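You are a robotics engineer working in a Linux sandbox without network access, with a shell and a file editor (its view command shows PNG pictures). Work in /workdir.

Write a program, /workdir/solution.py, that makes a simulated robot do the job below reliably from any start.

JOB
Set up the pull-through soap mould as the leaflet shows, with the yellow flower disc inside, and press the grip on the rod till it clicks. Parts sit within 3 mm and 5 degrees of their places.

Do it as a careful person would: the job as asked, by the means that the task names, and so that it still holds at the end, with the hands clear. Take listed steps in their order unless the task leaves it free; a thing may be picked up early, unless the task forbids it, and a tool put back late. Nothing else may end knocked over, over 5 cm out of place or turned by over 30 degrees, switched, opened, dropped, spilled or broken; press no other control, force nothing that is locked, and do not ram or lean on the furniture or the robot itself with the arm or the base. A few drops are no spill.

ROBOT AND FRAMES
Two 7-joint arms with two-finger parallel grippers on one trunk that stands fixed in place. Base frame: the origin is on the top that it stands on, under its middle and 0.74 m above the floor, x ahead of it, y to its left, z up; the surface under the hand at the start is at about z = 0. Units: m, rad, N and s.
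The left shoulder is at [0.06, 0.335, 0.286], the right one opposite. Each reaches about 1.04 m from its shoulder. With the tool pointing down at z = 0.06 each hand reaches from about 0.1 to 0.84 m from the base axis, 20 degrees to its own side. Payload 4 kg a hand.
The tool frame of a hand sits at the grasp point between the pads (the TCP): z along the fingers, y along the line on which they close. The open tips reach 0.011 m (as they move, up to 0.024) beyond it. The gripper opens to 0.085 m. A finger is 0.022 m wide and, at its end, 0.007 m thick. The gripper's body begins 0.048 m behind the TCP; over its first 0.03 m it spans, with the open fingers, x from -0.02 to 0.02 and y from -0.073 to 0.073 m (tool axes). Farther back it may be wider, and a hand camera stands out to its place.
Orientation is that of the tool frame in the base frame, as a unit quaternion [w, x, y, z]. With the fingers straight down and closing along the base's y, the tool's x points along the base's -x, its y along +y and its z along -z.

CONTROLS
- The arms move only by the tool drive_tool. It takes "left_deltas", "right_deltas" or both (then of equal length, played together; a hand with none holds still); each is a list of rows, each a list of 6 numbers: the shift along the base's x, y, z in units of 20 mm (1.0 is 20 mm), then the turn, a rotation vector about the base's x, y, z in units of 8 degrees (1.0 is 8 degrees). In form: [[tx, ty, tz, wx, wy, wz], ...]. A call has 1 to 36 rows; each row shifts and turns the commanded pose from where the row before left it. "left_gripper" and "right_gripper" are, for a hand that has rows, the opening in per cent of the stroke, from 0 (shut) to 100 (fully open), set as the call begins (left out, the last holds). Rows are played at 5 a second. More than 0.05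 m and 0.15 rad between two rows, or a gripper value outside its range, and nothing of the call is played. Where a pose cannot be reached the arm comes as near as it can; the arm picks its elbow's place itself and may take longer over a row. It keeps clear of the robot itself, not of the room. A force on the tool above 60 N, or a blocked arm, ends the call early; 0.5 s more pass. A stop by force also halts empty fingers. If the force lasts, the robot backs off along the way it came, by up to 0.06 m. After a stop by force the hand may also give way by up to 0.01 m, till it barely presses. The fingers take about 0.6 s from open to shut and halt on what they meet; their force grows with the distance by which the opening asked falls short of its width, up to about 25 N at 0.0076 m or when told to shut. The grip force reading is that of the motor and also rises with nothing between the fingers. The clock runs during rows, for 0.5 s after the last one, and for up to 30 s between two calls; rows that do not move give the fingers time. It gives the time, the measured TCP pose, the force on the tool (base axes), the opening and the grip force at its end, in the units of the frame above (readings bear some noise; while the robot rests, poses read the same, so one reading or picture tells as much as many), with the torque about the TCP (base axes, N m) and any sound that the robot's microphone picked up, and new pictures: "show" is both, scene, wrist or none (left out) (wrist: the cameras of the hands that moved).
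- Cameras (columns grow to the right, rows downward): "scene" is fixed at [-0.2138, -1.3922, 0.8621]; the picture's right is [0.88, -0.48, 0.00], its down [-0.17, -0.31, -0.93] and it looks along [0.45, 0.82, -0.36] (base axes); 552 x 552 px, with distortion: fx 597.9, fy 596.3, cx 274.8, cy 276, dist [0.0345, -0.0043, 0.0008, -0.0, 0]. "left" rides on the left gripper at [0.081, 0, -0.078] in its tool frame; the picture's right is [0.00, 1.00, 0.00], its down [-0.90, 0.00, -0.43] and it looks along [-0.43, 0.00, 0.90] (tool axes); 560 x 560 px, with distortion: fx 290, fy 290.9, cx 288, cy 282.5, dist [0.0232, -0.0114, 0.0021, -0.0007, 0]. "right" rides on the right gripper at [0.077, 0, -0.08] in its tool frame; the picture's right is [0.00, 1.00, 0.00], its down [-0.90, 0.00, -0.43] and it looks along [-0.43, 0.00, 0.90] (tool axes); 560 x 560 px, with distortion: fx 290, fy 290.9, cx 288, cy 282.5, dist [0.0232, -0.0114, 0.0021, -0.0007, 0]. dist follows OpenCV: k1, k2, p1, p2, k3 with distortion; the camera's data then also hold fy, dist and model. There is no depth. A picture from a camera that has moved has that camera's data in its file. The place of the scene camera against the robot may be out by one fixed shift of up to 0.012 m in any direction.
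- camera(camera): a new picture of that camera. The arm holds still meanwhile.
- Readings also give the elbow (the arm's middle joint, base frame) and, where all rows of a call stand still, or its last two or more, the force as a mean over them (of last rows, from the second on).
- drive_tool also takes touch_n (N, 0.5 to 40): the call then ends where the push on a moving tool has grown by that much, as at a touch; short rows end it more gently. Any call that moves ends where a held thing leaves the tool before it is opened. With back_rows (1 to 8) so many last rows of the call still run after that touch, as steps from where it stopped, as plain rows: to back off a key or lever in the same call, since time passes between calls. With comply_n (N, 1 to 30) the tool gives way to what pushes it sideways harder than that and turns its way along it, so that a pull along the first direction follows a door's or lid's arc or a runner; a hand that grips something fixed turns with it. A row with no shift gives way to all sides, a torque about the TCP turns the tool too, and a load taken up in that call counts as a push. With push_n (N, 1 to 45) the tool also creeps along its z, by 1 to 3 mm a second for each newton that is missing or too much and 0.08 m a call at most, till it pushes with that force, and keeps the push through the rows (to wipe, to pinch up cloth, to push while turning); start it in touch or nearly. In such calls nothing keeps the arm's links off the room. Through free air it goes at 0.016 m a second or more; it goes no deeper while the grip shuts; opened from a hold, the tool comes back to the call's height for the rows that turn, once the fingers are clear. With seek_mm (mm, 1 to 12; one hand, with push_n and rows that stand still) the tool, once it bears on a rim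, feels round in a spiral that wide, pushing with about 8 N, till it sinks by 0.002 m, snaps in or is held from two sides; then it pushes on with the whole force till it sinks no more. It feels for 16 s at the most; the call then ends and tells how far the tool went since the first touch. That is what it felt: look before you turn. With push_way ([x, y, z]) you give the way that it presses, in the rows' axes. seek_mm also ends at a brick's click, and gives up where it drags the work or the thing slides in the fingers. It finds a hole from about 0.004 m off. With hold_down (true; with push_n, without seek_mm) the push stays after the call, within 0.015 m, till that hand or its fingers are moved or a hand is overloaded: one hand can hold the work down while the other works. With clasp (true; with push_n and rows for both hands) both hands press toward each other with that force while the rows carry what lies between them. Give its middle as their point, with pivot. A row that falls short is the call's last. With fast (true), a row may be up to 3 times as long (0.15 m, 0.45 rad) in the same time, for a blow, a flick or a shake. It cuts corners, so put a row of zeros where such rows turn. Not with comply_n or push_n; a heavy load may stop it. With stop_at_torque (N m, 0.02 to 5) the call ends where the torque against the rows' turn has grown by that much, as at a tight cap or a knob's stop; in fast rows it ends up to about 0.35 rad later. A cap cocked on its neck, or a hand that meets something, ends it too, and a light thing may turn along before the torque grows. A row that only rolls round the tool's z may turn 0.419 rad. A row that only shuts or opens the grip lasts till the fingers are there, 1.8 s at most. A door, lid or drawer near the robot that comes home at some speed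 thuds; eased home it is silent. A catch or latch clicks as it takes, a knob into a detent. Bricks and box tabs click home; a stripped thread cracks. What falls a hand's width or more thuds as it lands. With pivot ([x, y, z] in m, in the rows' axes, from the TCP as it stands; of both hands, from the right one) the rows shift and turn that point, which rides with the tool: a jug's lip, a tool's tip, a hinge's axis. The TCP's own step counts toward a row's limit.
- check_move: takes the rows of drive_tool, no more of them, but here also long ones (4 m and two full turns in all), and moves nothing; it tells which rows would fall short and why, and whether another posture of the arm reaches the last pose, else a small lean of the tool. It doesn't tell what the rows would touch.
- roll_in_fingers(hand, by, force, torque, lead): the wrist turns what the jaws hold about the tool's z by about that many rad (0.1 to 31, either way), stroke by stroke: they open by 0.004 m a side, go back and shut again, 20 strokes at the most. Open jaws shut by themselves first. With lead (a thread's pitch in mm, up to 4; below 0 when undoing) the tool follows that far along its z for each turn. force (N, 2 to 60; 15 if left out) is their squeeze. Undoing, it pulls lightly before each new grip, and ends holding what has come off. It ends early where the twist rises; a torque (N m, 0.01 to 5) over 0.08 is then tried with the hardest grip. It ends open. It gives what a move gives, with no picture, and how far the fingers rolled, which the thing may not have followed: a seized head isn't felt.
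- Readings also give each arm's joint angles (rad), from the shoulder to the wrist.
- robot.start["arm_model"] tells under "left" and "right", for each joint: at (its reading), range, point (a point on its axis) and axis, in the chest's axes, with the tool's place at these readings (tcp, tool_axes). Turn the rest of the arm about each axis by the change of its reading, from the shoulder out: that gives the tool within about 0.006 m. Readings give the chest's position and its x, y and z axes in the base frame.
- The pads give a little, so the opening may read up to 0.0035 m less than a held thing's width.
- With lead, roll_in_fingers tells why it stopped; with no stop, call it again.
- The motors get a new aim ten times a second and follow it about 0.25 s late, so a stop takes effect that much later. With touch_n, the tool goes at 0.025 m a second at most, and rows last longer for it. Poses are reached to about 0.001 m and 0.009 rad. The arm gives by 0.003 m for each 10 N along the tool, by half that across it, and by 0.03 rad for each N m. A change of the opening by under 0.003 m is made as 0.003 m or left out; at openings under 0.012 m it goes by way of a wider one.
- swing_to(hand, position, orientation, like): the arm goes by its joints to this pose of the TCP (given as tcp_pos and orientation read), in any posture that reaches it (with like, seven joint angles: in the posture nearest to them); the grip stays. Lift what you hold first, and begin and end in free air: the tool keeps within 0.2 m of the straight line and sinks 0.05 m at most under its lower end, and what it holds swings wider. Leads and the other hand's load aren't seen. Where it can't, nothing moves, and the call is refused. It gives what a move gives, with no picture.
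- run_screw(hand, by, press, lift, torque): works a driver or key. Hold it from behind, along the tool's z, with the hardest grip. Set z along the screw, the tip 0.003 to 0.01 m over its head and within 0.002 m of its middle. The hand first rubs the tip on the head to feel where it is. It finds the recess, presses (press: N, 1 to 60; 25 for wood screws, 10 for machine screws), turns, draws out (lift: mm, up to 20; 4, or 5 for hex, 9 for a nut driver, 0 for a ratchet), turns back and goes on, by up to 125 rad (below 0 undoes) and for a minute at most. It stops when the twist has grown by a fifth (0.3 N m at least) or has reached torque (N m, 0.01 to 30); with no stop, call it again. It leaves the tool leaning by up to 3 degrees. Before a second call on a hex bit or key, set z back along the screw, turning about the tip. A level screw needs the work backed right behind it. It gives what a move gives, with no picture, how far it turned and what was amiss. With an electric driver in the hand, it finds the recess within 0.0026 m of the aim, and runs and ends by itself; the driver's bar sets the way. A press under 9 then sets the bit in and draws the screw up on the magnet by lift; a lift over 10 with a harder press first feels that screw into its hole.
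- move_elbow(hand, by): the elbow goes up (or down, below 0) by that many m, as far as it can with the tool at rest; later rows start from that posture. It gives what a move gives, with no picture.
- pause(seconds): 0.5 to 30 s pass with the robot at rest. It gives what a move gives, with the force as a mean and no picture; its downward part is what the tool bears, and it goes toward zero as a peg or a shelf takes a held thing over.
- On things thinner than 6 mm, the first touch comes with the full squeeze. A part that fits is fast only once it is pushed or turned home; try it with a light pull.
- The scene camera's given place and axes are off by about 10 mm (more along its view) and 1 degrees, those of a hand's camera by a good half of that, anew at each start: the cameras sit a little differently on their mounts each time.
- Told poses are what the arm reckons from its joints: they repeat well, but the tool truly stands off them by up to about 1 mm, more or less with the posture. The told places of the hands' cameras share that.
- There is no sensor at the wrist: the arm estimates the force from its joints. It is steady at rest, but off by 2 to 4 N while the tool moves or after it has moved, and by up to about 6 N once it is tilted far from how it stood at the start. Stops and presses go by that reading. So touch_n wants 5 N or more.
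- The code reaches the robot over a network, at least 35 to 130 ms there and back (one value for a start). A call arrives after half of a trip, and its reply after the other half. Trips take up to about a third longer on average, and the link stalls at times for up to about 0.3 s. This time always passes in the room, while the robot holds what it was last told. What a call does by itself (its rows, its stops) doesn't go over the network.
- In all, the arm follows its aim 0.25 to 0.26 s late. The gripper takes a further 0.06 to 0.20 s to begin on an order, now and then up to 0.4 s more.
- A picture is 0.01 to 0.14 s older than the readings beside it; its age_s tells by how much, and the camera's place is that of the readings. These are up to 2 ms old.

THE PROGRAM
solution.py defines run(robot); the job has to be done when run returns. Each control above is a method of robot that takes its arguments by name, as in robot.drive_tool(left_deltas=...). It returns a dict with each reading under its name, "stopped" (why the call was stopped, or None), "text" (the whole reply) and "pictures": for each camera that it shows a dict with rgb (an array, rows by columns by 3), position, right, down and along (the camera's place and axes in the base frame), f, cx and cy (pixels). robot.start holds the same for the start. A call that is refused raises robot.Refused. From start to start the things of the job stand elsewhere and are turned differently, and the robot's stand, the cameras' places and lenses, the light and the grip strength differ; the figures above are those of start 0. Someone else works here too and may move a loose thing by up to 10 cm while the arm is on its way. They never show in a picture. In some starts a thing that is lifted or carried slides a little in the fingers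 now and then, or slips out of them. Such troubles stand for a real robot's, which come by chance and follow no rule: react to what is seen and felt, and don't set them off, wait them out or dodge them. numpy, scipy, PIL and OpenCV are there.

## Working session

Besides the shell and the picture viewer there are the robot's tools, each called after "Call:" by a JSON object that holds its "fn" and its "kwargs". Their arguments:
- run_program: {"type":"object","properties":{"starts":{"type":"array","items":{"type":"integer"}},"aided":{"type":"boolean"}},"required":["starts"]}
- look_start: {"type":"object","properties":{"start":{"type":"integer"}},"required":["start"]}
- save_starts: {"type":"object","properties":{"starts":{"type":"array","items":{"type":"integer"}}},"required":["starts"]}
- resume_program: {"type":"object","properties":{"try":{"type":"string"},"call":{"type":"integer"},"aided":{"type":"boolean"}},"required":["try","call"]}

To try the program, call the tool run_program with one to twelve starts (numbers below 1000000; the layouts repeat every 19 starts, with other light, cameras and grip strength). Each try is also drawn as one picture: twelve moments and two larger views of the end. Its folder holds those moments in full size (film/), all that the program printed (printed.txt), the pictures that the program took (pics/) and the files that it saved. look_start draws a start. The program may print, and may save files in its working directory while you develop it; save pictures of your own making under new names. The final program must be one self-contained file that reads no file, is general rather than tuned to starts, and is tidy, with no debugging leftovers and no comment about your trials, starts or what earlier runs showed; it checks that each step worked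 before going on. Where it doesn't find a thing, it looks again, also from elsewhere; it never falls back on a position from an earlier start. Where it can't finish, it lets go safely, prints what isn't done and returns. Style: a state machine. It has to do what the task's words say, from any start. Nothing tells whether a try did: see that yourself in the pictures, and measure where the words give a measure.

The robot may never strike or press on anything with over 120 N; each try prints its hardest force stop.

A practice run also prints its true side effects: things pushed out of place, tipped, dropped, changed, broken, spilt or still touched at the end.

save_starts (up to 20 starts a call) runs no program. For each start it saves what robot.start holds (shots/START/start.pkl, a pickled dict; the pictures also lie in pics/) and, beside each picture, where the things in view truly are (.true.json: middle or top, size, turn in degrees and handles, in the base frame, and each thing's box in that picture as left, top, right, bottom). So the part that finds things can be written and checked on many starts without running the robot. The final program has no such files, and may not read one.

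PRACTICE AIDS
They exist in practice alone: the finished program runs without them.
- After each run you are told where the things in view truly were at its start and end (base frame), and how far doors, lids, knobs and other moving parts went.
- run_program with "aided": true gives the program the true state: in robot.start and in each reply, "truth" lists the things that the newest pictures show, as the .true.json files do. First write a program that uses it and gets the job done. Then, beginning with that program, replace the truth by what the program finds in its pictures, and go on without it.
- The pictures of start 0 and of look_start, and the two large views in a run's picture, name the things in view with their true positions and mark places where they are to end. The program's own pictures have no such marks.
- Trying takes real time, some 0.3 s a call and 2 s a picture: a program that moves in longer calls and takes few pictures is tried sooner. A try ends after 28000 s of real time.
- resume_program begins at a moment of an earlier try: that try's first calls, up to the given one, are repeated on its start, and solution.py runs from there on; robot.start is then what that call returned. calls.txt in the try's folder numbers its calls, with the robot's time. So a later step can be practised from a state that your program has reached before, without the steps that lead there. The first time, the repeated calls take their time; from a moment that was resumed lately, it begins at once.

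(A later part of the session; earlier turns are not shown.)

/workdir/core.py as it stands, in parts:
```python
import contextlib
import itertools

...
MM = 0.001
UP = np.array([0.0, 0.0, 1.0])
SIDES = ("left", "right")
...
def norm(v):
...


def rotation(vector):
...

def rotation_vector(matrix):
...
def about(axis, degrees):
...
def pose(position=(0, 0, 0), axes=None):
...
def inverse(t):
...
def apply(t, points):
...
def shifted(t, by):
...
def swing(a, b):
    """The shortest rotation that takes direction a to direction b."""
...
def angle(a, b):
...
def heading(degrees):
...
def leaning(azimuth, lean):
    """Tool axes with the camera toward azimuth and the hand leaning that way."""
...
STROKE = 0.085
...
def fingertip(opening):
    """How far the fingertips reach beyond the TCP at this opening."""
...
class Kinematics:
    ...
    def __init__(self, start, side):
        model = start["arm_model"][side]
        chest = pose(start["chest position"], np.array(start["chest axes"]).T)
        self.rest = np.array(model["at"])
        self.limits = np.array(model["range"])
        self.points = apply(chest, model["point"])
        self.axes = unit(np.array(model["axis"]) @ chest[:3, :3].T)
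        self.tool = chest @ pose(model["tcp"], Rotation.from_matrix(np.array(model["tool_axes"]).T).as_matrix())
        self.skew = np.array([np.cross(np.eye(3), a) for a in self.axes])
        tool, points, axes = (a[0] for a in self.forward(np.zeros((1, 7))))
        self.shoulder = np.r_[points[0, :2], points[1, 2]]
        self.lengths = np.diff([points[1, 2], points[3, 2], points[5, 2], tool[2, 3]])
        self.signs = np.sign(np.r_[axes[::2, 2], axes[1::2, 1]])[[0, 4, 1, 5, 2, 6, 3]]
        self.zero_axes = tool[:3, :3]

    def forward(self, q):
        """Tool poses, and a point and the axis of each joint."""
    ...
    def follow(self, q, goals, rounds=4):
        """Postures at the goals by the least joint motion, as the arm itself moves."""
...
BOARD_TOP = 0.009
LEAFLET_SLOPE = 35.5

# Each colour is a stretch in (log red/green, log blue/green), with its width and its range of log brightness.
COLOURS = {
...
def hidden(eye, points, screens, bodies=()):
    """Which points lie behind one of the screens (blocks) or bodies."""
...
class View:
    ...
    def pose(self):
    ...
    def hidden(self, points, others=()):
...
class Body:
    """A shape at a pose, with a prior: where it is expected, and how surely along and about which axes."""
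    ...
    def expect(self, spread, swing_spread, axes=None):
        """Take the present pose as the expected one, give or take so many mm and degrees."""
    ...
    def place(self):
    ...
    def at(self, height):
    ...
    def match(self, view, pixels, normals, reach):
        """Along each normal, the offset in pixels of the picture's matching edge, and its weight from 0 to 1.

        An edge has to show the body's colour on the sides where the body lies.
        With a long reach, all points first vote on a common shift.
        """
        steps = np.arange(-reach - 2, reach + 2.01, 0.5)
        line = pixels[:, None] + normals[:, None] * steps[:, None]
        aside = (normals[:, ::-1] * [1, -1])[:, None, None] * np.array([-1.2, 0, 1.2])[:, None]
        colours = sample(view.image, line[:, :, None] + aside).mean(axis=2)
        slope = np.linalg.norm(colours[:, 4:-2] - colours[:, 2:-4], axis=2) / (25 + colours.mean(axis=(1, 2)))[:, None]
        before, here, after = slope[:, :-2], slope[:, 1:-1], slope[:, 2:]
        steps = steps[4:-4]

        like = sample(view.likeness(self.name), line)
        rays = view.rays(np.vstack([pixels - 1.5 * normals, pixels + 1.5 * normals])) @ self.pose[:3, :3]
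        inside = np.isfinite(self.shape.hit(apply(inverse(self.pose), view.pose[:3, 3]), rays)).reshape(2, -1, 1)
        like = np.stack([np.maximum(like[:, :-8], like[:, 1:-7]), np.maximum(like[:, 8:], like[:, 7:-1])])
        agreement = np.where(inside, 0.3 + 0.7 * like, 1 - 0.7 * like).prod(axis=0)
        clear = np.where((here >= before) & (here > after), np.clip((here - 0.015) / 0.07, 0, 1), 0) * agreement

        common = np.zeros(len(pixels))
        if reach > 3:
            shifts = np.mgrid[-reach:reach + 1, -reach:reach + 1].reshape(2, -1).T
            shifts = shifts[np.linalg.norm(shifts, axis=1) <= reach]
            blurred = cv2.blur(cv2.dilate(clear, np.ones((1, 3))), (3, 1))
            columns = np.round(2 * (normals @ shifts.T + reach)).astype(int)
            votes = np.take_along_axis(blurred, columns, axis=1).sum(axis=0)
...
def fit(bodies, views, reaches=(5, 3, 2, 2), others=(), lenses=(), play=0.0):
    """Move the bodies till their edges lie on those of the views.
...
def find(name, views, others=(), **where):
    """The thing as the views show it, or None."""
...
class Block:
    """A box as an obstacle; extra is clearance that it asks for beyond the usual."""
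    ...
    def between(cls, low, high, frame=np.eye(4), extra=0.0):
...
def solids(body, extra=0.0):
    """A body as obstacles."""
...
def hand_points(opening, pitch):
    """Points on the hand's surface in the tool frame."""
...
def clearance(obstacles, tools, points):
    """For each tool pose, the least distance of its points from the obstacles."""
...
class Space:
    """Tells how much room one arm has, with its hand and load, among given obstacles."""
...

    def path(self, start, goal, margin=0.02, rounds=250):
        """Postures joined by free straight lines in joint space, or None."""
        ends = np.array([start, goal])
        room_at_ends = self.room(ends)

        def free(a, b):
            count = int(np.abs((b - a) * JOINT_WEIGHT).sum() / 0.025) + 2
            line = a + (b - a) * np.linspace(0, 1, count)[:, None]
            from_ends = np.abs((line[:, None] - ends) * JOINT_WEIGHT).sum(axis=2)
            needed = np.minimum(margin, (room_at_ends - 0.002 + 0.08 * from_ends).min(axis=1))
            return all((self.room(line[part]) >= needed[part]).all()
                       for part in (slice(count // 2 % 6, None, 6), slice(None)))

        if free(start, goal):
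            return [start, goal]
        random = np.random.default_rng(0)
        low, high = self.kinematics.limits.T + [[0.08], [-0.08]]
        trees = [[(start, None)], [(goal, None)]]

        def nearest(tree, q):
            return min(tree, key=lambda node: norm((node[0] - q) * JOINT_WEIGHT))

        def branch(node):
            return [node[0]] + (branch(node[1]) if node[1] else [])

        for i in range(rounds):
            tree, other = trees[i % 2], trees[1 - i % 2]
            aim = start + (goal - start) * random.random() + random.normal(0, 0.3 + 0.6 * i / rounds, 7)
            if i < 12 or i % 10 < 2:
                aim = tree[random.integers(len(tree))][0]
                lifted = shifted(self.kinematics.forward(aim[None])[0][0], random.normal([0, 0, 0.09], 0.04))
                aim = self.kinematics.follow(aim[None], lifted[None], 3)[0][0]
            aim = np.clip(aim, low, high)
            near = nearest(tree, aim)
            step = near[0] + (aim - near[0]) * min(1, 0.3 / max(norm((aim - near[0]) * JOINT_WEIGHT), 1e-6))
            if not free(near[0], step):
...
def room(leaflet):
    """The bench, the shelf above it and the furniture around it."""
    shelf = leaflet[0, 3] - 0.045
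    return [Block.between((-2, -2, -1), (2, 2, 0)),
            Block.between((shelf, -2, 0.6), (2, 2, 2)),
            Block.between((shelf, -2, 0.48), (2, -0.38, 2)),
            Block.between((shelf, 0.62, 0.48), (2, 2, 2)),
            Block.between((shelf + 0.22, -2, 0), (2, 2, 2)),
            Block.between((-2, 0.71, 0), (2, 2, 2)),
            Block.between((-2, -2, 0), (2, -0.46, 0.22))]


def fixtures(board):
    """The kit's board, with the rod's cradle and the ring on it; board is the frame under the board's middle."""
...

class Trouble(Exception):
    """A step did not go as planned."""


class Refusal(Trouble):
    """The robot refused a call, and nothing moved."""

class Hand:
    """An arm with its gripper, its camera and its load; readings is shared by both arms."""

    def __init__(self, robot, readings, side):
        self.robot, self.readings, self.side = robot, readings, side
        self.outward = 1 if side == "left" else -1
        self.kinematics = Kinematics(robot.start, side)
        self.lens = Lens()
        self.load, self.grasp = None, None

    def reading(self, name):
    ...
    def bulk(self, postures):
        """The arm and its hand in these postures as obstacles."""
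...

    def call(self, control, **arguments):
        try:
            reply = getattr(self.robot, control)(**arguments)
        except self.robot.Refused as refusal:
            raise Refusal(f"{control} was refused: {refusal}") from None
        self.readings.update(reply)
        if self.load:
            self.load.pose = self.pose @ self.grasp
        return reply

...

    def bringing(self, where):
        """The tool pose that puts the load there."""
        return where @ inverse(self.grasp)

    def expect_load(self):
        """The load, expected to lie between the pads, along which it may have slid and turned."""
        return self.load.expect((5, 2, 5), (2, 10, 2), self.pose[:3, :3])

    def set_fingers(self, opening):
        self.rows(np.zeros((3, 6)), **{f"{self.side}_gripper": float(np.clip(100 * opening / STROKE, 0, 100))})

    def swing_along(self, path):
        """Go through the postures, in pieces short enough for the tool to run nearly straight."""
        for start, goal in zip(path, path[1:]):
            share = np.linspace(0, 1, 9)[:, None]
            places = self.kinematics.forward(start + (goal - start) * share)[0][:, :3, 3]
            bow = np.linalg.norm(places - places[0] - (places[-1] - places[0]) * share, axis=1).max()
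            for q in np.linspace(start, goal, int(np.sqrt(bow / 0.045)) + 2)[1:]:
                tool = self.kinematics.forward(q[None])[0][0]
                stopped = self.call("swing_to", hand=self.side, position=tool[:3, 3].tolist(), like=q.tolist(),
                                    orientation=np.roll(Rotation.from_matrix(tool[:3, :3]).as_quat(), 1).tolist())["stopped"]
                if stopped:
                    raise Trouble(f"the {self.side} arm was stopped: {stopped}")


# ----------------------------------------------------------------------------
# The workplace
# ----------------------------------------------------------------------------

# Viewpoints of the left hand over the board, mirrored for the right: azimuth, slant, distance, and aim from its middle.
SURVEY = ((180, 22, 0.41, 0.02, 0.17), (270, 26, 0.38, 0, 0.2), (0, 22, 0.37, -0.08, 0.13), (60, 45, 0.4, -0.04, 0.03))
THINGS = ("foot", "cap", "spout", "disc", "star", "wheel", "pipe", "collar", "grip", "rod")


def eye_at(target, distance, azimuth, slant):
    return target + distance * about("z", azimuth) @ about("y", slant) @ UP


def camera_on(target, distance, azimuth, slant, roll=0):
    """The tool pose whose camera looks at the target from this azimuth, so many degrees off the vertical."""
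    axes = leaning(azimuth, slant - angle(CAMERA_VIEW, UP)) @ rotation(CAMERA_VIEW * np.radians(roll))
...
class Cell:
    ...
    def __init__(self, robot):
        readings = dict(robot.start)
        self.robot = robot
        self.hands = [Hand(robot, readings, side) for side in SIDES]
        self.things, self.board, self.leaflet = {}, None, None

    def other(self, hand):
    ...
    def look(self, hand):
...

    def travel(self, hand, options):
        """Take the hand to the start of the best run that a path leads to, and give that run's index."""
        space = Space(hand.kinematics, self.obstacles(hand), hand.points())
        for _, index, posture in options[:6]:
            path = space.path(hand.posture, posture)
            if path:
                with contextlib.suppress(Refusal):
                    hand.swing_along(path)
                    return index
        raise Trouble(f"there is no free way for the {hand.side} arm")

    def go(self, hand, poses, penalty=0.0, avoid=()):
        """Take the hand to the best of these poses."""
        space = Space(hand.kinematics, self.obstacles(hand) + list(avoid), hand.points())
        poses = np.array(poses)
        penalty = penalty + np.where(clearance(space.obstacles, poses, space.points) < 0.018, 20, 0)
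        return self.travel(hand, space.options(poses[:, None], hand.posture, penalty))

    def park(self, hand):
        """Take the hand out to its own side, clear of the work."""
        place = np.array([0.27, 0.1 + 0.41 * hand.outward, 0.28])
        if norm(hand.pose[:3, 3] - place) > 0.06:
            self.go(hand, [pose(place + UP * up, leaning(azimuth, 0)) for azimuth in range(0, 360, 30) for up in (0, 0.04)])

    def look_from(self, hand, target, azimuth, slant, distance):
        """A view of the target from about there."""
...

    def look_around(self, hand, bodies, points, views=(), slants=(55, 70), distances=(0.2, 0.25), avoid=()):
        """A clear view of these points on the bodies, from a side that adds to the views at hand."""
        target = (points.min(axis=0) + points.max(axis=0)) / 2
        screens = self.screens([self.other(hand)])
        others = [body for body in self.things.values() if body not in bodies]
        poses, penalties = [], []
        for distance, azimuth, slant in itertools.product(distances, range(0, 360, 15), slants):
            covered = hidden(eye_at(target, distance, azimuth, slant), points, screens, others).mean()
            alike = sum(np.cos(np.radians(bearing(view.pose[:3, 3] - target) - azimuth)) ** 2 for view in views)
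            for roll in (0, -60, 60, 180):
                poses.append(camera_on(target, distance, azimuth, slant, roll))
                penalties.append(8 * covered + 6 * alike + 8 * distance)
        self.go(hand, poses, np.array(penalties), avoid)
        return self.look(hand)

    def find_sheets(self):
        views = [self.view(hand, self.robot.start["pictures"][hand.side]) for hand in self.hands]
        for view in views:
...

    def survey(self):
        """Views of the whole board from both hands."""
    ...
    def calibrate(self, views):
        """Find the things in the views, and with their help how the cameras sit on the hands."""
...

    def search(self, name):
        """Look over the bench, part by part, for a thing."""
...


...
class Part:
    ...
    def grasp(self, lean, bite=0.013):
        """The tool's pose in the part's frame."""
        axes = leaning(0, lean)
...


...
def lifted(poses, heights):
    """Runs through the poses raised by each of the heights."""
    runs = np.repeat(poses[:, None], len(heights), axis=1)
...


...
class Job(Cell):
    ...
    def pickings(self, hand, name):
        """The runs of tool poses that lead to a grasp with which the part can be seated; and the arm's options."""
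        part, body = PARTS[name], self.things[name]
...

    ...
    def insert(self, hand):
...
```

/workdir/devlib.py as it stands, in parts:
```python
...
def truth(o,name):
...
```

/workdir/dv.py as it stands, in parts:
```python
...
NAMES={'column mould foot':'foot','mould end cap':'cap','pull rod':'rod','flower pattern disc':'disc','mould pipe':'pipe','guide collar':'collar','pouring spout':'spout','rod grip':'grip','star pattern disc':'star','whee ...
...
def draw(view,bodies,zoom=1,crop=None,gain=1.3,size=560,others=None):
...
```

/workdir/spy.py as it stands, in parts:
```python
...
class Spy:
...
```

View /workdir/v/a.png

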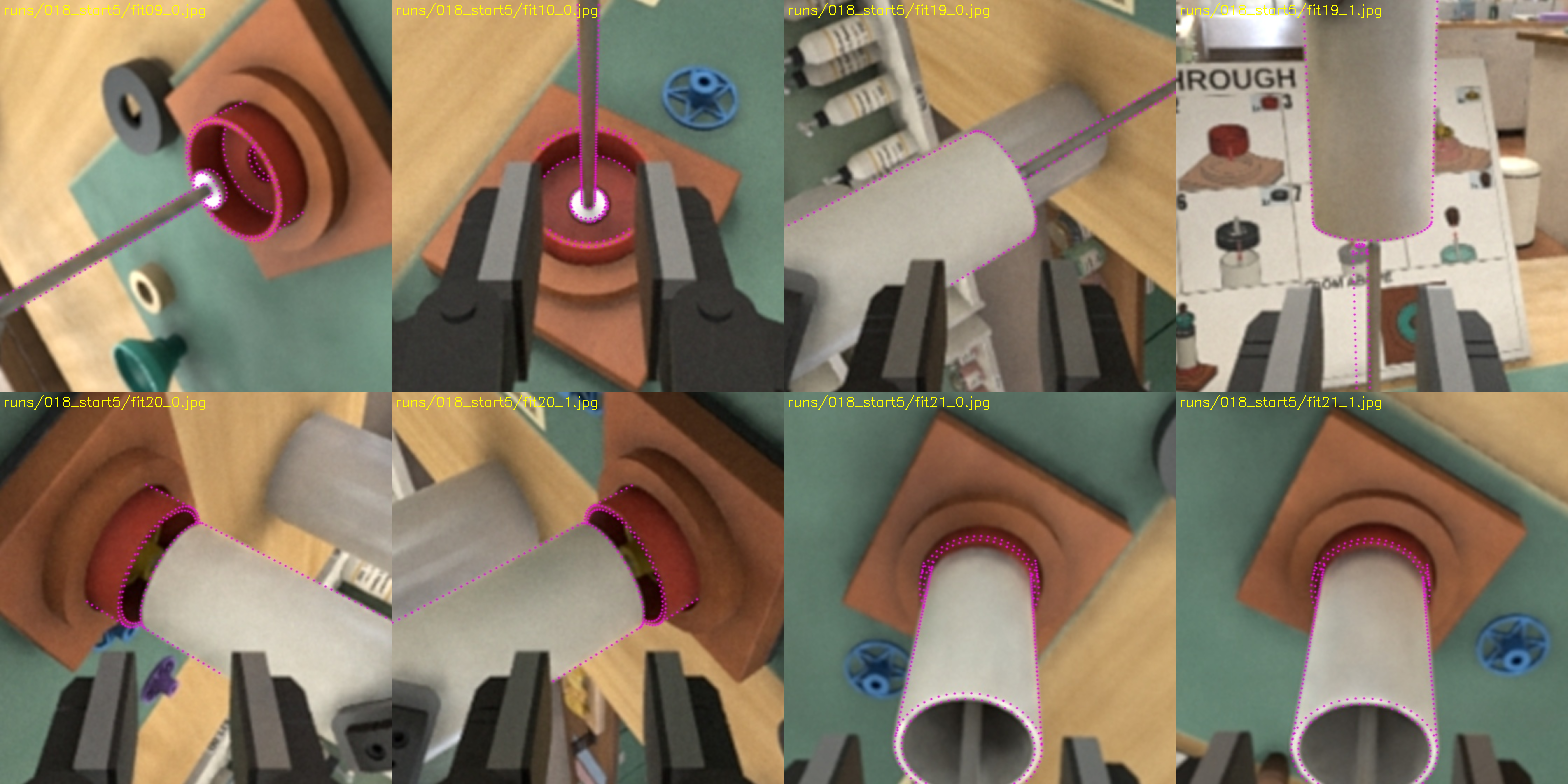

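```bash
cd /workdir; python3 - <<'E'
p='/workdir/src/f_hand.py'; s=open(p).read()
a=s.index('    def call(self')
s=s[:a]+'''    def bringing(self, where):
        """The tool pose that puts the load there."""
        return where @ inverse(self.grasp)

    def call(self, control, **arguments):
        """Use a control; gives why it was stopped, unless that or a lost load is a Trouble."""
        try:
            reply = getattr(self.robot, control)(**arguments)
        except self.robot.Refused as refusal:
            raise Refusal(f"{control} was refused: {refusal}") from None
        self.readings.update(reply)
        stopped = reply["stopped"] or ""
        if self.load:
            self.load.pose = self.pose @ self.grasp
            if self.opening < 0.0025 or LET_GO in stopped:
                body, self.load = self.load, None
                raise Missing(body.name, "slipped out of the fingers")
        if stopped and LET_GO not in stopped and TOUCHED not in stopped:
            raise Trouble(f"the {self.side} arm {stopped}")
        return stopped

    def rows(self, rows, **options):
        return self.call("drive_tool", **{f"{self.side}_deltas": np.asarray(rows, float).tolist()}, **options)

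    def drive(self, goal, pace=0.01, **options):
        """Go straight to the goal by so many m a row; tells whether a touch ended the move."""
        for _ in range(3):
            tool = self.pose
            shift, turn = goal[:3, 3] - tool[:3, 3], rotation_vector(goal[:3, :3] @ tool[:3, :3].T)
            count = min(int(max(norm(shift) / pace, norm(turn) / 0.06)) + 1, 36)
            stopped = self.rows([np.r_[shift / 0.02, np.degrees(turn) / 8] / count] * count, **options)
            if LET_GO not in stopped:
                break
        return TOUCHED in stopped

    def lower(self, guide, heights, axis):
        """Take the load down through these heights on the guide's axis, putting its lower end right at each."""
        for step, height in enumerate(heights):
            goal = self.bringing(lined_up(self.load, guide.at(height), axis))
            self.drive(goal if step == 0 else shifted(self.pose, guide.at(height) - self.load.place), pace=0.008)

    def set_fingers(self, opening):
        self.rows(np.zeros((2, 6)), **{f"{self.side}_gripper": float(np.clip(100 * opening / STROKE, 0, 100))})

    def push(self, force):
        """Press along the fingers till the hand sinks no more."""
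        for _ in range(4):
            before = self.pose[2, 3]
            self.rows(np.zeros((8, 6)), push_n=force)
            if before - self.pose[2, 3] < 0.002:
                return

    def withdraw(self):
        """Go back out of the work the way that was noted on entering it."""
        while self.way_out:
            self.drive(self.way_out.pop())

    def swing_along(self, path):
        """Go through the postures, in pieces short enough for the tool to run nearly straight."""
        for start, goal in zip(path, path[1:]):
            share = np.linspace(0, 1, 9)[:, None]
            places = self.kinematics.forward(start + (goal - start) * share)[0][:, :3, 3]
            bow = np.linalg.norm(places - places[0] - (places[-1] - places[0]) * share, axis=1).max()
            for q in np.linspace(start, goal, int(np.sqrt(bow / 0.045)) + 2)[1:]:
                tool = self.kinematics.forward(q[None])[0][0]
                for _ in range(2):
                    if not self.call("swing_to", hand=self.side, position=tool[:3, 3].tolist(), like=q.tolist(),
                                     orientation=np.roll(Rotation.from_matrix(tool[:3, :3]).as_quat(), 1).tolist()):
                        break
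'''
s=s.replace('''class Trouble(Exception):''','''TOUCHED, LET_GO = "as much as was asked", "left the tool"


class Trouble(Exception):''')
s=s.replace('''class Hand:''','''class Missing(Trouble):
    """A thing is not where it was thought to be."""

    def __init__(self, name, why):
        super().__init__(f"the {name} {why}")
        self.name = name


def lined_up(body, place, axis):
    """The body's pose at this place and along this axis, turned as little as can be."""
    return pose(place, swing(body.axis, axis) @ body.pose[:3, :3])


class Hand:''')
s=s.replace("self.load, self.grasp = None, None","self.load, self.grasp, self.way_out = None, None, []")
open(p,'w').write(s)

p='/workdir/src/c_fit.py'; s=open(p).read()
s=s.replace('''        agreement = np.where(inside, 0.3 + 0.7 * like, 1 - 0.7 * like).prod(axis=0)
''','''        agreement = 0.8 if self.name in SHINY else np.where(inside, 0.3 + 0.7 * like, 1 - 0.7 * like).prod(axis=0)
''')
s=s.replace('''        An edge has to show the body's colour on the sides where the body lies.
''','''        An edge has to show the body's colour on the sides where the body lies, unless it is shiny.
''')
s+='''

def fit_among(body, trials, views, others):
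    """Fit the body from whichever of the trial poses agrees best with the views; the first is the likeliest."""
    rivals = [copy.copy(body) for _ in trials]
    for rival, where in zip(rivals, trials):
        rival.pose = rival.expected = where
    first = rivals[0]
    for reaches, kept in (((6, 3), 3), ((4, 3, 2, 2), 1)):
        for rival in rivals:
            fit([rival], views, reaches, others, play=MM)
        rivals = sorted(rivals, key=lambda rival: -rival.evidence - 0.01 * rival.seen * (rival is first))[:kept]
    vars(body).update(vars(rivals[0]))
'''
open(p,'w').write(s)
p='/workdir/src/a_base.py'; s=open(p).read()
s=s.replace("import contextlib\n","import collections\nimport contextlib\nimport copy\n")
open(p,'w').write(s)
p='/workdir/src/b_shapes.py'; s=open(p).read()
s=s.replace("LEAFLET_SLOPE = 35.5\n","LEAFLET_SLOPE = 35.5\nSHINY = (\"rod\",)\n")
open(p,'w').write(s)

p='/workdir/src/e_plan.py'; s=open(p).read()
s=s.replace('''            Block.between((-2, 0.71, 0), (2, 2, 2)),''','''            Block.between((-2, -2, 0), (-0.35, 2, 2)),
            Block.between((-2, 0.71, 0), (2, 2, 2)),''')
s=s.replace('''        if free(start, goal):
            return [start, goal]
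''','''        if free(start, goal):
            return [start, goal]
''')
open(p,'w').write(s)

p='/workdir/src/g_cell.py'; s=open(p).read()
a=s.index('    def travel(self'); b=s.index('    def go(self')
s=s[:a]+'''    def travel(self, hand, options):
        """Take the hand to the start of the best run that a path leads to, and give that run's index."""
        space = Space(hand.kinematics, self.obstacles(hand), hand.points())
        near_best = [option for option in options[:15] if option[0] < options[0][0] + 1]
        for some, rounds in ((near_best, 0), (near_best[:4], 14), (options[:40:7], 250)):
            for _, index, posture in some:
                path = space.path(hand.posture, posture, rounds)
                if path:
                    with contextlib.suppress(Refusal):
                        hand.swing_along(path)
                        return index
        raise Trouble(f"there is no free way for the {hand.side} arm")

'''+s[b:]
s=s.replace('''        if norm(hand.pose[:3, 3] - place) > 0.06:
            self.go(hand, [pose(place + UP * up, leaning(azimuth, 0)) for azimuth in range(0, 360, 30) for up in (0, 0.04)])
''','''        hand.withdraw()
        if norm(hand.pose[:3, 3] - place) > 0.06:
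            self.go(hand, [pose(place + UP * up, leaning(azimuth, 0)) for azimuth in range(0, 360, 30) for up in (0, 0.04)])
''')
a=s.index('    def look_around(self'); b=s.index('    def find_sheets')
s=s[:a]+'''    def look_around(self, hand, bodies, points, slants, avoid=()):
        """Two clear views of these points on the bodies, from sides at about a right angle."""
        target = (points.min(axis=0) + points.max(axis=0)) / 2
        nearest = max(0.2, 2.3 * np.linalg.norm(points - target, axis=1).max())
        screens = self.screens([self.other(hand)])
        others = [body for body in self.things.values() if body not in bodies]
        stands = list(itertools.product((nearest, nearest + 0.05), range(0, 360, 15), slants))
        penalties = np.array([8 * hidden(eye_at(target, *stand), points, screens, others).mean() + 8 * stand[0] for stand in stands])
        rolls = (0, -60, 60, 180)
        poses = [camera_on(target, *stand, roll) for stand in stands for roll in rolls]
        views = []
        for _ in range(2):
            chosen = self.go(hand, poses, np.repeat(penalties, len(rolls)), avoid) // len(rolls)
            penalties += [6 * np.cos(np.radians(stand[1] - stands[chosen][1])) ** 2 for stand in stands]
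            views.append(self.look(hand))
        return views

'''+s[b:]
a=s.index('    def search(self')
s=s[:a]+'''    def review(self, views, names):
        """Forget those of the named things that the views should show, but do not."""
        for name in [name for name in names if name in self.things]:
            body = copy.copy(self.things[name])
            fit([body.expect((2, 2, 1), (1, 1, 1))], views, (5, 3, 2), self.things.values())
            if body.seen > 60 and body.support < 0.2:
                self.forget(name)

    def forget(self, name):
        if name in self.things:
            self.last_seen[name] = self.things.pop(name).middle

    def search(self, name):
        """Look for a thing where it was last seen, and then over the bench part by part."""
        near = [self.last_seen[name][:2]] if name in self.last_seen else []
        views = []
        for aim in near + [(0.42, 0.45), (0.4, -0.25), (0.25, 0.25), (0.22, -0.05)]:
            hand = min(self.hands, key=lambda hand: (hand.load is not None, (0.1 - aim[1]) * hand.outward))
            self.park(self.other(hand))
            for azimuth in (180, 270 * hand.outward, 0):
                with contextlib.suppress(Trouble):
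                    views.append(self.look_from(hand, np.array([*aim, 0]), azimuth, 22, 0.33))
            body = find(name, views[-6:], list(self.things.values()))
            if body:
                self.things[name] = body
                return views
        raise Trouble(f"the {name} is nowhere to be seen")
'''
s=s.replace("self.things, self.board, self.leaflet = {}, None, None","self.things, self.last_seen = {}, {}\n        self.board = self.leaflet = None")
open(p,'w').write(s)
p='/workdir/src/e_plan.py'; s=open(p).read()
s=s.replace("def path(self, start, goal, margin=0.02, rounds=250):","def path(self, start, goal, rounds, margin=0.02):")
s=s.replace("random.normal(0, 0.3 + 0.6 * i / rounds, 7)","random.normal(0, 0.3 + 0.6 * i / 250, 7)")
open(p,'w').write(s)
E
cat > src/h_job.py <<'E'


# ----------------------------------------------------------------------------
# The parts
# ----------------------------------------------------------------------------

class Part:
    """How a part is held and where it goes; lengths are given in mm and angles in degrees.

    Its seat is a height in the foot's frame, and it is lined up with each of
    the guides on its way there. The fingers close on its width, with their
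    lowest corner at the height low. Each of the leans, best first, tilts the
    hand off the part's axis, with the camera below (+) or above (-). It is let
    go so far over its seat as drop says. A tight part is then pressed home:
    press gives the fingers' opening, the height at which their tips bear on
    it, and the force in N to begin with.
    """

    def __init__(self, seat, guides, width, low, leans, drop=0, press=None):
        self.seat, self.guides, self.leans = seat * MM, guides, leans
        self.width, self.low, self.drop = width * MM, low * MM, drop * MM
        self.press = press and (press[0] * MM, press[1] * MM, press[2])

    def grasp(self, lean, bite=0.013):
        """The tool's pose in the part's frame."""
        axes = leaning(0, lean)
        height = self.low - bite * axes[2, 2] + 0.011 * abs(axes[2, 0])
        return pose(height * UP - axes[:, 2] * (fingertip(self.width) - bite), axes)


PARTS = {
    "cap": Part(26, ("foot",), 57, 16, (0, -15, 15), press=(12, 7, 35)),
    "rod": Part(30, ("cap",), 6, 100, (-58, -65, -72, 58)),
    "disc": Part(34, ("rod",), 15, 4.5, (38, 43), drop=22),
    "pipe": Part(34, ("rod", "cap"), 50, 80, (-60, 45, 55, -70), press=(41, 120, 28)),
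    "collar": Part(141, ("rod", "pipe"), 57, 2.5, (28, 35, 42), press=(26, 17, 32)),
    "spout": Part(141.5, ("rod", "collar"), 56, 31, (0, -15, 15, -30, 30, -45, 45), press=(18, 31, 22)),
    "grip": Part(201, ("rod",), 22, 8, (0, -15, 15), press=(0, 25, 30)),
}
TURNS = np.array([pose(axes=about("z", azimuth)) for azimuth in range(0, 360, 15)])
RING = np.array([heading(azimuth) for azimuth in range(0, 360, 60)])
GAP = 0.012
SEEN = 0.27


def lifted(poses, heights):
    """Runs through the poses raised by each of the heights."""
    runs = np.repeat(poses[:, None], len(heights), axis=1)
    runs[..., 2, 3] += heights
    return runs


def backed(tools, by):
    return tools @ pose(-UP * by)


def slides(hand):
    """Poses to which the load may have slid and turned between the pads, the unchanged one first."""
    reach = np.linalg.norm(apply(hand.grasp, hand.load.shape.skin), axis=1).max()
    return [hand.pose @ pose((0.008 * x, 0, 0.008 * z), rotation([0, turn * min(0.01 / reach, 0.2), 0])) @ hand.grasp
            for x, z, turn in itertools.product((0, -1, 1), (0, -1, 1), (0, -1, 1))]


def leanings(place):
    """Poses of the rod with its head there, upright at first, and then leaning as far as the pipe lets it."""
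    return [pose(place, about("z", azimuth) @ about("y", 2 * step))
            for step in range(5) for azimuth in np.linspace(0, 360, max(5 * step, 1), endpoint=False)]


# ----------------------------------------------------------------------------
# The job
# ----------------------------------------------------------------------------

class Job(Cell):
    """A state machine: each state is a method that gives the next one."""

    def __init__(self, robot):
        super().__init__(robot)
        self.seated, self.hand, self.name = [], None, None
        self.troubles, self.presses = collections.Counter(), 0

    def run(self, state=None):
        state = state or self.orient
        while state:
            try:
                state = state()
            except Trouble as trouble:
                print(f"{state.__name__} ({self.name}): {trouble}")
                if isinstance(trouble, Missing):
                    self.forget(trouble.name)
                self.troubles[self.name] += 1
                state = self.recover if self.troubles[self.name] <= 4 else None

    # Helpers

    @property
    def part(self):
        return PARTS[self.name]

    @property
    def foot(self):
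        return self.things["foot"]

    def loose(self):
        """The names of the things that lie about."""
        held = [hand.load.name for hand in self.hands if hand.load]
        return [name for name in THINGS if name not in self.seated + held]

    def refit(self, bodies, views, reaches=(5, 3, 2, 2)):
        fit(bodies, views, reaches, self.things.values(), play=1.5 * MM)

    def confirm(self, *bodies):
        for body in bodies:
            if body.support < SEEN:
                raise Missing(body.name, "is not where it was")

    def track_rod(self, views):
        """Fit the rod that stands in the cap."""
        rod = self.things["rod"].expect((1.5, 1.5, 1), (1.5, 1.5, 1))
        trials = leanings(self.foot.at(PARTS["rod"].seat))
        fit_among(rod, trials if "pipe" in self.seated + [self.name] else trials[:6], views, self.things.values())

    def placings(self, hand, grasp):
        """The runs of tool poses that take the part, held like this, down to its seat; and the arm's options."""
        part, guide = self.part, self.things[self.part.guides[0]]
        seated = self.foot.pose @ pose(UP * (part.seat + part.drop)) @ TURNS @ grasp
        rise = guide.at(guide.shape.height + 0.025)[2] - self.foot.at(part.seat + part.drop)[2]
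        runs = np.concatenate([lifted(seated, np.linspace(rise, 0, 4)), backed(seated, 0.07)[:, None]], axis=1)
        obstacles = self.obstacles(hand, [self.things[self.name]], other_arm=False, margin=MM / 2)
        space = Space(hand.kinematics, obstacles, hand_points(min(part.width + 0.014, STROKE), 0.012))
        return runs, space.options(runs, hand.posture)

    def pickings(self, hand):
        """The runs of tool poses that lead to a grasp with which the part can be seated; and the arm's options."""
        part, body = self.part, self.things[self.name]
        frames = [body.pose] + [body.pose @ pose(UP * body.shape.height, about("x", 180))] * (self.name == "pipe")
        tools, costs = [], []
        for rank, lean in enumerate(part.leans):
            options = self.placings(hand, part.grasp(lean))[1]
            for frame in frames if options else ():
                tools.extend(frame @ TURNS @ part.grasp(lean))
                costs += [0.4 * rank + options[0][0]] * len(TURNS)
        return self.reachings(hand, body, np.array(tools), part.width, np.array(costs)) if tools else (None, [])

    def reachings(self, hand, body, tools, width, costs=0.0):
        """The runs down to these grasps on the body, and the arm's options for them."""
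        points = np.vstack([hand_points(min(width + 0.024, STROKE), 0.012), hand_points(width, 0.012)])
        neighbours = [solid for thing in self.things.values() if thing is not body for solid in solids(thing)]
        costs = costs + 200 * np.maximum(0.02 - clearance(neighbours, tools, points), 0) + 10 * tools[:, 2, 1] ** 2
        runs = lifted(tools, (0.07, 0.03, 0))
        space = Space(hand.kinematics, self.obstacles(hand, [body], other_arm=False, margin=MM / 2), points)
        return runs, space.options(runs, hand.posture, costs)

    def take(self, body, plans, width):
        """Close the hand with the best of the plans on the body, looking at it all the way down."""
        plans = [plan for plan in plans if plan[2]]
        if not plans:
            raise Trouble(f"no hand can take the {body.name}")
        hand, runs, options = min(plans, key=lambda plan: plan[2][0][0])
        self.hand = hand
        self.park(self.other(hand))
        hand.set_fingers(width + 0.024)
        tool = runs[self.travel(hand, options), -1]
        hand.way_out = [hand.pose]
        for height in (0.03, 0.003, 0):
            middle, axis, view = body.middle, body.axis, self.look(hand)
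            self.refit([body.expect((5, 5, 0.3), (0.3, 0.3, 3))], [view], (9, 5, 3, 2, 2))
            self.confirm(body)
            tool = pose(body.middle, swing(axis, body.axis)) @ shifted(tool, -middle)
            if hand.drive(shifted(tool, UP * height), touch_n=12):
                raise Missing(body.name, "could not be reached")
        hand.set_fingers(0)
        if abs(hand.opening - width) > 0.004:
            hand.set_fingers(width + 0.024)
            raise Missing(body.name, "did not come between the fingers")
        hand.load, hand.grasp = body, inverse(hand.pose) @ body.pose
        hand.way_out = [shifted(hand.pose, UP * 0.07)]

    def let_go(self, width):
        hand = self.hand
        hand.load, hand.way_out = None, [backed(hand.pose, 0.07)]
        hand.set_fingers(width + 0.014)
        hand.withdraw()
        hand.set_fingers(STROKE)

    # States

    def orient(self):
        """Find the board and the leaflet, draw back from the shelf, and find the things."""
        self.find_sheets()
        for hand in self.hands:
            hand.drive(shifted(hand.pose, [-0.05, 0, 0]), pace=0.02)
        self.calibrate(self.survey())
        return self.choose

    def choose(self):
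        """Decide on the next step."""
        for name in self.loose():
            if name not in self.things:
                self.review(self.search(name), self.loose())
                return self.choose
        self.name = next((name for name in PARTS if name not in self.seated), None)
        if self.name is None:
            return self.finish
        if self.hand and self.hand.load:
            return self.carry
        return self.level_foot if self.foot.tilt > 1 and not self.seated else self.fetch

    def level_foot(self):
        """Lift the foot by the wall of its socket, and set it wholly flat on the board."""
        foot, board = self.foot, self.board
        shifts = np.mgrid[-0.1:0.1:0.005, -0.1:0.1:0.005, 0:1].reshape(3, -1).T
        inside = (board.shape.plate[1, :2] - np.abs(apply(inverse(board.pose), foot.place + shifts)[:, :2])).min(axis=1)
        flat = lined_up(foot, [*foot.place[:2], BOARD_TOP], UP)
        things = fixtures(board.pose)[1:] + [s for body in self.things.values() if body is not foot for s in solids(body)]
        room_left = clearance(things, np.array([shifted(flat, shift) for shift in shifts]), foot.shape.skin)
        cost = np.linalg.norm(shifts, axis=1) + 3 * np.maximum(0.04 - inside, 0) + 2 * np.maximum(0.02 - room_left, 0)
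        flat = shifted(flat, shifts[np.argmin(cost + (room_left < 0.004))])
        tools = foot.pose @ TURNS @ pose((0, 0.0352, 0.028 + fingertip(0.014)), leaning(0, 0))
        tools = np.vstack([tools, tools @ pose(axes=about("z", 180))])
        self.take(foot, [(hand, *self.reachings(hand, foot, tools, 0.014, 100 * tools[:, 2, 3])) for hand in self.hands], 0.014)
        hand = self.hand
        for where in (lined_up(foot, [*foot.place[:2], BOARD_TOP + 0.012], UP), shifted(flat, UP * 0.012)):
            hand.drive(hand.bringing(where), pace=0.005)
            print("   foot", hand.reading("force"), hand.opening)
        hand.drive(hand.bringing(flat), pace=0.003)
        self.let_go(0.014)
        views = self.look_around(hand, [foot], apply(foot.pose, foot.shape.skin[::7]), (30, 45))
        self.refit([foot.expect((8, 8, 2), (2, 2, 8))], views, (12, 8, 5, 3, 2, 2))
        self.confirm(foot)
        if foot.tilt > 1:
            raise Trouble("the foot does not stand level")
        return self.choose

    def fetch(self):
        """Take the next part and lift it."""
        body = self.things[self.name]
        self.take(body, [(hand, *self.pickings(hand)) for hand in self.hands], self.part.width)
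        hand = self.hand
        if self.name == "pipe" and inverse(hand.grasp)[2, 3] < body.shape.height / 2:
            hand.grasp = hand.grasp @ pose(UP * body.shape.height, about("x", 180))
        hand.withdraw()
        return self.carry

    def carry(self):
        """Bring the part over the mould, and line it up with one guide after the other as the other hand sees them."""
        hand, body, axis = self.hand, self.hand.load, self.foot.axis
        runs, options = self.placings(hand, inverse(hand.grasp))
        run = runs[self.travel(hand, options)]
        hand.way_out = [hand.pose]
        postures = [hand.posture[None]]
        for tool in run:
            postures.append(hand.kinematics.follow(postures[-1], tool[None])[0])
        swept = hand.bulk(np.vstack(postures[2:]))
        for guide in (self.things[name] for name in self.part.guides):
            top = guide.shape.height
            if guide.name != self.part.guides[0]:
                hand.lower(guide, [top + GAP], axis)
            points = np.vstack([apply(thing.pose, RING * min(thing.shape.radius, 0.02) + UP * height)
                                for thing, height in ((body, 0), (body, 0.015), (guide, top), (guide, top - 0.015))])
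            views = self.look_around(self.other(hand), [body, guide], points, (55, 70), swept)
            own = [self.look(hand)]
            fit_among(body.expect((5, 2, 5), (1, 10, 2), hand.pose[:3, :3]), slides(hand), views + own, self.things.values())
            if guide.name == "rod":
                self.track_rod(views)
            else:
                self.refit([guide.expect((3, 3, 1), (0.3, 0.3, 3))], views, (7, 5, 3))
            self.refit([body, guide], views, (2, 2))
            self.confirm(guide)
            if body.support < SEEN:
                raise Trouble(f"the {body.name} cannot be made out in the hand")
            hand.grasp = inverse(hand.pose) @ body.pose
            hand.lower(guide, top + np.array([0.01, 0.007, 0.004, 0.001]), guide.axis if self.name == "disc" else axis)
        return self.seat

    def seat(self):
        """Take the part down to its seat, as far as it goes with a light push, and let go."""
        hand, part, guide = self.hand, self.part, self.things[self.part.guides[-1]]
        body = hand.load
        end = part.seat + part.drop - (self.foot.axis @ (guide.place - self.foot.place))
        hand.lower(guide, np.arange(guide.shape.height - 0.004, end + 0.02, -0.04) if part.drop else [], guide.axis)
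        goal = shifted(hand.pose, guide.at(end - (0.004 if part.press else 0.001)) - body.place)
        hand.drive(goal, pace=0.004, touch_n=12 if part.press else 8)
        self.let_go(part.width)
        self.park(self.other(hand))
        self.presses = 0
        return self.press if part.press else self.inspect

    def press(self):
        """Press the part home with the fingertips, harder each time."""
        hand, part, body = self.hand, self.part, self.things[self.name]
        opening, height, force = part.press
        proud = max(self.foot.axis @ (body.place - self.foot.place) - part.seat, 0)
        centre = body.at(height) - self.foot.axis * proud
        home = pose(centre, self.foot.pose[:3, :3]) @ pose(UP * fingertip(opening), leaning(0, 0))
        runs = lifted(home @ TURNS, (0.09, 0.045, proud + 0.005))
        hand.set_fingers(opening)
        space = Space(hand.kinematics, self.obstacles(hand, [body], margin=MM / 2), hand.points(pitch=0.012))
        run = runs[self.travel(hand, space.options(runs, hand.posture))]
        hand.way_out = [hand.pose]
        if not hand.drive(shifted(run[-1], UP * 0.005), touch_n=12):
            hand.drive(run[-1])
        for newtons in (12, min(force + 8 * self.presses, 45)):
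            hand.push(newtons)
            print("   press", newtons, np.round(1000 * (hand.pose - home)[:3, 3], 1), hand.reading("force"), hand.opening)
        self.presses += 1
        hand.withdraw()
        hand.set_fingers(STROKE)
        return self.inspect

    def inspect(self):
        """Measure where the part sits in the foot's frame."""
        part, body, foot = self.part, self.things[self.name], self.foot
        rod = self.things["rod"]
        body.pose = lined_up(body, foot.at(part.seat), foot.axis)
        shown = [foot, body] + [rod] * ("rod" in self.seated)
        points = np.vstack([apply(thing.pose, thing.shape.skin[::7]) for thing in shown])
        views = self.look_around(self.hand, shown, points, (35, 45) if self.name == "disc" else (50, 65))
        self.refit([foot.expect((3, 3, 1), (0.3, 0.3, 3))], views, (7, 5, 3, 2))
        self.confirm(foot)
        for name in self.seated:
            self.things[name].pose = lined_up(self.things[name], foot.at(PARTS[name].seat), foot.axis)
        if "rod" in self.seated:
            self.track_rod(views)
        trials = [lined_up(body, foot.at(part.seat + proud), foot.axis) for proud in np.arange(0, 0.025, 0.004)]
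        fit_among(body.expect((2, 2, 4), (1, 1, 3)), trials, views, self.things.values())
        self.refit(shown, views, (2, 2))
        self.confirm(body)
        offset = apply(inverse(foot.pose), body.place) - UP * part.seat
        print("RESULT", self.name, np.round(offset * 1000, 1), round(angle(body.axis, foot.axis), 1))
        if offset[2] > 0.002 and part.press and self.presses < 3:
            return self.press
        if norm(offset[:2]) > 0.003 or offset[2] > 0.003 or angle(body.axis, foot.axis) > 5:
            raise Trouble(f"the {self.name} does not sit in its place")
        self.seated.append(self.name)
        self.review(views, self.loose())
        return self.choose

    def recover(self):
        """Get both hands out of the way, and go on from what is known."""
        for hand in sorted(self.hands, key=lambda hand: hand is self.hand):
            self.park(hand)
            if not hand.load:
                hand.set_fingers(STROKE)
        return self.choose

    def finish(self):
        for hand in self.hands:
            self.park(hand)
        print("The mould is set up.")


def run(robot):
    Job(robot).run()
E
python3 build.py
cat > dbg.py <<'E'
# development hooks: overlays and state dumps
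import sys; sys.path.insert(0,'/workdir')
import core
from core import *
from spy import Spy
from dv import draw,NAMES
import pickle,time,functools
np.set_printoptions(suppress=True,linewidth=200)
N=[0]
def mm(v): return (np.asarray(v)*1000).round(1).tolist()
def hook(robot,pics=True,dump=False):
    def report(tag,job,bodies,before,views):
        N[0]+=1
        s='  %s%d #%d'%(tag,N[0],robot.n)
        for b,p in zip(bodies,before):
            t=next((t for n,t in robot.truth.items() if NAMES.get(n)==b.name),None)
            s+=' | %s d%s %.1f° t%.1f s%.2f/%d'%(b.name,mm(b.middle-apply(p,UP*b.shape.height/2)),angle(b.axis,p[:3,2]),b.tilt,b.support,b.seen)
            if t: s+=' err%s T%d'%(mm(b.middle-t['centre']),t['tilt'])
        print(s.replace(', ',' '))
        if pics and tag=='fit':
            c=bodies[0].at(0.01) if len(bodies)<2 or bodies[0].name!='foot' else bodies[1].at(bodies[1].shape.height*.7)
            for i,v in enumerate(views):
                im=draw(v,list(bodies),float(np.clip(norm(v.pose[:3,3]-c)*12,1.0,3)),c,others=list(job.things.values()))
                cv2.imwrite('fit%03d_%d.jpg'%(N[0],i),im)
            if dump: pickle.dump(dict(views=[light(v) for v in views],names=[b.name for b in bodies],before=before,things={n:b.pose for n,b in job.things.items()},truth=dict(robot.truth)),open('fit%03d.pkl'%N[0],'wb'))
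    orig=Job.refit
    def refit(self,bodies,views,*a,**k):
        before=[b.pose.copy() for b in bodies]; r=orig(self,bodies,views,*a,**k); report('fit',self,bodies,before,views); return r
    Job.refit=refit
    fa=core.fit_among
    def fit_among(body,trials,views,others):
        fa(body,trials,views,others); report('among',None,[body],[trials[0]],views)
    core.fit_among=fit_among
    t0=time.time()
    for st in STATES:
        def wrap(f):
            @functools.wraps(f)
            def g(self):
                save(self,'s%04d'%robot.n,f.__name__)
                print('== %s %s %s #%d t%.0f real %.0f'%(f.__name__,self.name,self.hand and self.hand.side,robot.n,self.hands[0].readings['t'],time.time()-t0))
                return f(self)
            return g
        if hasattr(Job,st): setattr(Job,st,wrap(getattr(Job,st)))
STATES='orient choose level_foot fetch carry seat press inspect recover finish give_up hand_over set_aside'.split()
def light(v):
    v=copy.copy(v); v.image=v.image.astype(np.uint8); v.likenesses={}; v.tint=v.brightness=v.grid=None; v.lens=copy.copy(v.lens); return v
def heavy(v):
    v.image=v.image.astype(np.float32); logs=np.log(cv2.GaussianBlur(v.image,(0,0),0.8)+8)
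    v.tint,v.brightness=logs[...,::2]-logs[...,1:2],logs.mean(axis=2); v.grid=np.mgrid[2:560:4,2:560:4][::-1].reshape(2,-1).T; return v
def save(job,name,state):
    if job.board is None: return
    own={k:v for k,v in vars(job).items() if k not in('robot','hands','things','board','leaflet','hand')}
    pickle.dump(dict(things={n:b.pose for n,b in job.things.items()},board=job.board.pose,leaflet=job.leaflet.pose,own=own,state=state,hand=job.hand and job.hand.side,
        hands=[(h.lens,h.load and h.load.name,h.grasp,h.way_out) for h in job.hands],n=job.robot.n,arm_model=job.robot.start['arm_model']),open(name+'.pkl','wb'))
def load(robot,path):
    d=pickle.load(open(path,'rb')); robot.start.setdefault('arm_model',d['arm_model']); job=Job(robot); robot.n=d['n']
    job.things={n:Body(n,p) for n,p in d['things'].items()}; job.board=Body('board',d['board']); job.leaflet=Body('leaflet',d['leaflet'])
    for h,(l,n,g,w) in zip(job.hands,d['hands']): h.lens=l; h.load=job.things.get(n); h.grasp=g; h.way_out=w
    vars(job).update(d['own']); job.hand=d['hand'] and job.hands[SIDES.index(d['hand'])]
    return job,getattr(job,d['state'])
def quiet(f):
    # keeps the log in a file so that the tool's reply stays short
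    def g(robot):
        out=sys.stdout
        with open('log.txt','w',buffering=1) as sys.stdout:
            try: f(robot)
            finally: sys.stdout=out
        L=open('log.txt').read().split('\n'); print('\n'.join(l[:150] for l in L if l and not l.startswith((' ','==','RESULT'))))
    return g
E
cat > dev_stub.py <<'E'
import sys; sys.path.insert(0,'/workdir')
from dbg import *
@quiet
def run(robot):
    robot=Spy(robot); hook(robot,dump=True); Job(robot).run()
E
cp dev_stub.py solution.py
```

```text
(no output)
```

Call:
{"fn": "run_program", "kwargs": {"starts": [5,7,12], "aided": true}}

```text
start 5: the program ran to its end; ended at 498 s after 239 calls; force stops 0; side effects: wj column collar is still touched; picture: runs/019_start5/film.png
truly, at the start (base frame, m): column mould foot middle [0.27, 0.085, 0.028], turned -90.0 degrees; mould end cap middle [0.36, -0.05, 0.023], turned -52.0 degrees; pull rod middle [0.424, -0.093, 0.032], turned 0.0 degrees; flower pattern disc middle [0.428, 0.364, 0.018], turned -159.0 degrees; mould pipe middle [0.353, 0.307, 0.069], turned 63.0 degrees; guide collar middle [0.203, -0.021, 0.018], turned 3.0 degrees; pouring spout middle [0.362, -0.158, 0.033], turned 78.0 degrees; rod grip middle [0.448, 0.107, 0.022], turned 45.0 degrees; star pattern disc middle [0.285, 0.188, 0.018], turned -90.0 degrees; wheel pattern disc middle [0.285, 0.332, 0.018], turned -90.0 degrees; leaflet middle [0.578, 0.084, 0.133], turned -90.0 degrees; column mould kit board middle [0.33, 0.085, 0.018], turned -90.0 degrees; leaflet middle [0.556, 0.085, 0.773], turned 90.0 degrees
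truly, at the end (base frame, m): column mould foot middle [0.27, 0.085, 0.028], turned -90.0 degrees; mould end cap middle [0.27, 0.086, 0.049], turned -37.0 degrees; pull rod middle [0.27, 0.085, 0.132], turned 152.0 degrees; mould pipe middle [0.27, 0.086, 0.103], turned -11.0 degrees; guide collar middle [0.27, 0.085, 0.256], turned 62.0 degrees; pouring spout middle [0.362, -0.158, 0.033], turned 78.0 degrees; rod grip middle [0.448, 0.107, 0.022], turned 45.0 degrees; column mould kit board middle [0.33, 0.085, 0.018], turned -90.0 degrees; star pattern disc middle [0.285, 0.188, 0.018], turned -90.0 degrees; leaflet middle [0.578, 0.084, 0.133], turned -90.0 degrees
carry (collar): there is no free way for the right arm
carry (collar): there is no free way for the right arm
carry (collar): there is no free way for the right arm
carry (collar): there is no free way for the right arm
carry (collar): there is no free way for the right arm

start 7: the program ran to its end; ended at 396 s after 162 calls; force stops 0; side effects: wj column cup is still touched; picture: runs/019_start7/film.png
truly, at the start (base frame, m): column mould foot middle [0.27, 0.135, 0.028], turned -90.0 degrees; mould end cap middle [0.378, 0.182, 0.023], turned 180.0 degrees; pull rod middle [0.424, -0.043, 0.032], turned 0.0 degrees; flower pattern disc middle [0.219, 0.281, 0.018], turned 100.0 degrees; mould pipe middle [0.361, 0.371, 0.069], turned -109.0 degrees; guide collar middle [0.201, 0.018, 0.018], turned -70.0 degrees; pouring spout middle [0.312, -0.132, 0.033], turned 105.0 degrees; rod grip middle [0.371, 0.099, 0.022], turned 149.0 degrees; star pattern disc middle [0.285, 0.238, 0.018], turned -90.0 degrees; leaflet middle [0.58, 0.135, 0.133], turned -90.0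 degrees; column mould kit board middle [0.33, 0.135, 0.018], turned -90.0 degrees; wheel pattern disc middle [0.285, 0.382, 0.018], turned -90.0 degrees
truly, at the end (base frame, m): column mould foot middle [0.269, -0.31, 0.019], turned -160.0 degrees; mould end cap middle [0.271, -0.309, 0.259], turned 120.0 degrees; pull rod middle [0.424, -0.043, 0.032], turned 0.0 degrees; flower pattern disc middle [0.219, 0.281, 0.018], turned 100.0 degrees; mould pipe middle [0.361, 0.371, 0.069], turned -109.0 degrees; guide collar middle [0.201, 0.018, 0.018], turned -70.0 degrees; pouring spout middle [0.312, -0.132, 0.033], turned 105.0 degrees; rod grip middle [0.371, 0.099, 0.022], turned 149.0 degrees; wheel pattern disc middle [0.285, 0.382, 0.018], turned -90.0 degrees; star pattern disc middle [0.285, 0.238, 0.018], turned -90.0 degrees
press (cap): there is no free way for the right arm
carry (cap): the foot is not where it was
choose (cap): the foot is nowhere to be seen
carry (cap): there is no free way for the right arm
carry (cap): there is no free way for the right arm

start 12: the program ran to its end; ended at 658 s after 318 calls; force stops 0; side effects: none; picture: runs/019_start12/film.png
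truly, at the start (base frame, m): column mould foot middle [0.145, 0.081, 0.026], turned 155.0 degrees; mould end cap middle [0.371, 0.126, 0.023], turned -4.0 degrees; pull rod middle [0.374, -0.093, 0.032], turned 0.0 degrees; flower pattern disc middle [0.258, 0.253, 0.018], turned 178.0 degrees; mould pipe middle [0.161, 0.288, 0.069], turned 166.0 degrees; guide collar middle [0.24, -0.04, 0.018], turned -90.0 degrees; pouring spout middle [0.186, -0.134, 0.033], turned 116.0 degrees; rod grip middle [0.295, -0.013, 0.022], turned 97.0 degrees; leaflet middle [0.53, 0.085, 0.133], turned -90.0 degrees; column mould kit board middle [0.28, 0.085, 0.018], turned -90.0 degrees; star pattern disc middle [0.235, 0.188, 0.018], turned -90.0 degrees; wheel pattern disc middle [0.235, 0.332, 0.018], turned -90.0 degrees
truly, at the end (base frame, m): column mould foot middle [0.197, 0.082, 0.028], turned 155.0 degrees; mould end cap middle [0.196, 0.082, 0.049], turned 15.0 degrees; pull rod middle [0.197, 0.081, 0.132], turned 155.0 degrees; mould pipe middle [0.197, 0.082, 0.103], turned 172.0 degrees; guide collar middle [0.249, -0.046, 0.018], turned -110.0 degrees; pouring spout middle [0.186, -0.134, 0.033], turned 116.0 degrees; rod grip middle [0.295, -0.013, 0.022], turned 97.0 degrees; wheel pattern disc middle [0.235, 0.332, 0.018], turned -90.0 degrees; star pattern disc middle [0.235, 0.188, 0.018], turned -90.0 degrees
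press (cap): there is no free way for the right arm
carry (collar): the collar slipped out of the fingers
fetch (collar): no hand can take the collar
fetch (collar): no hand can take the collar
fetch (collar): no hand can take the collar
fetch (collar): no hand can take the collar
```

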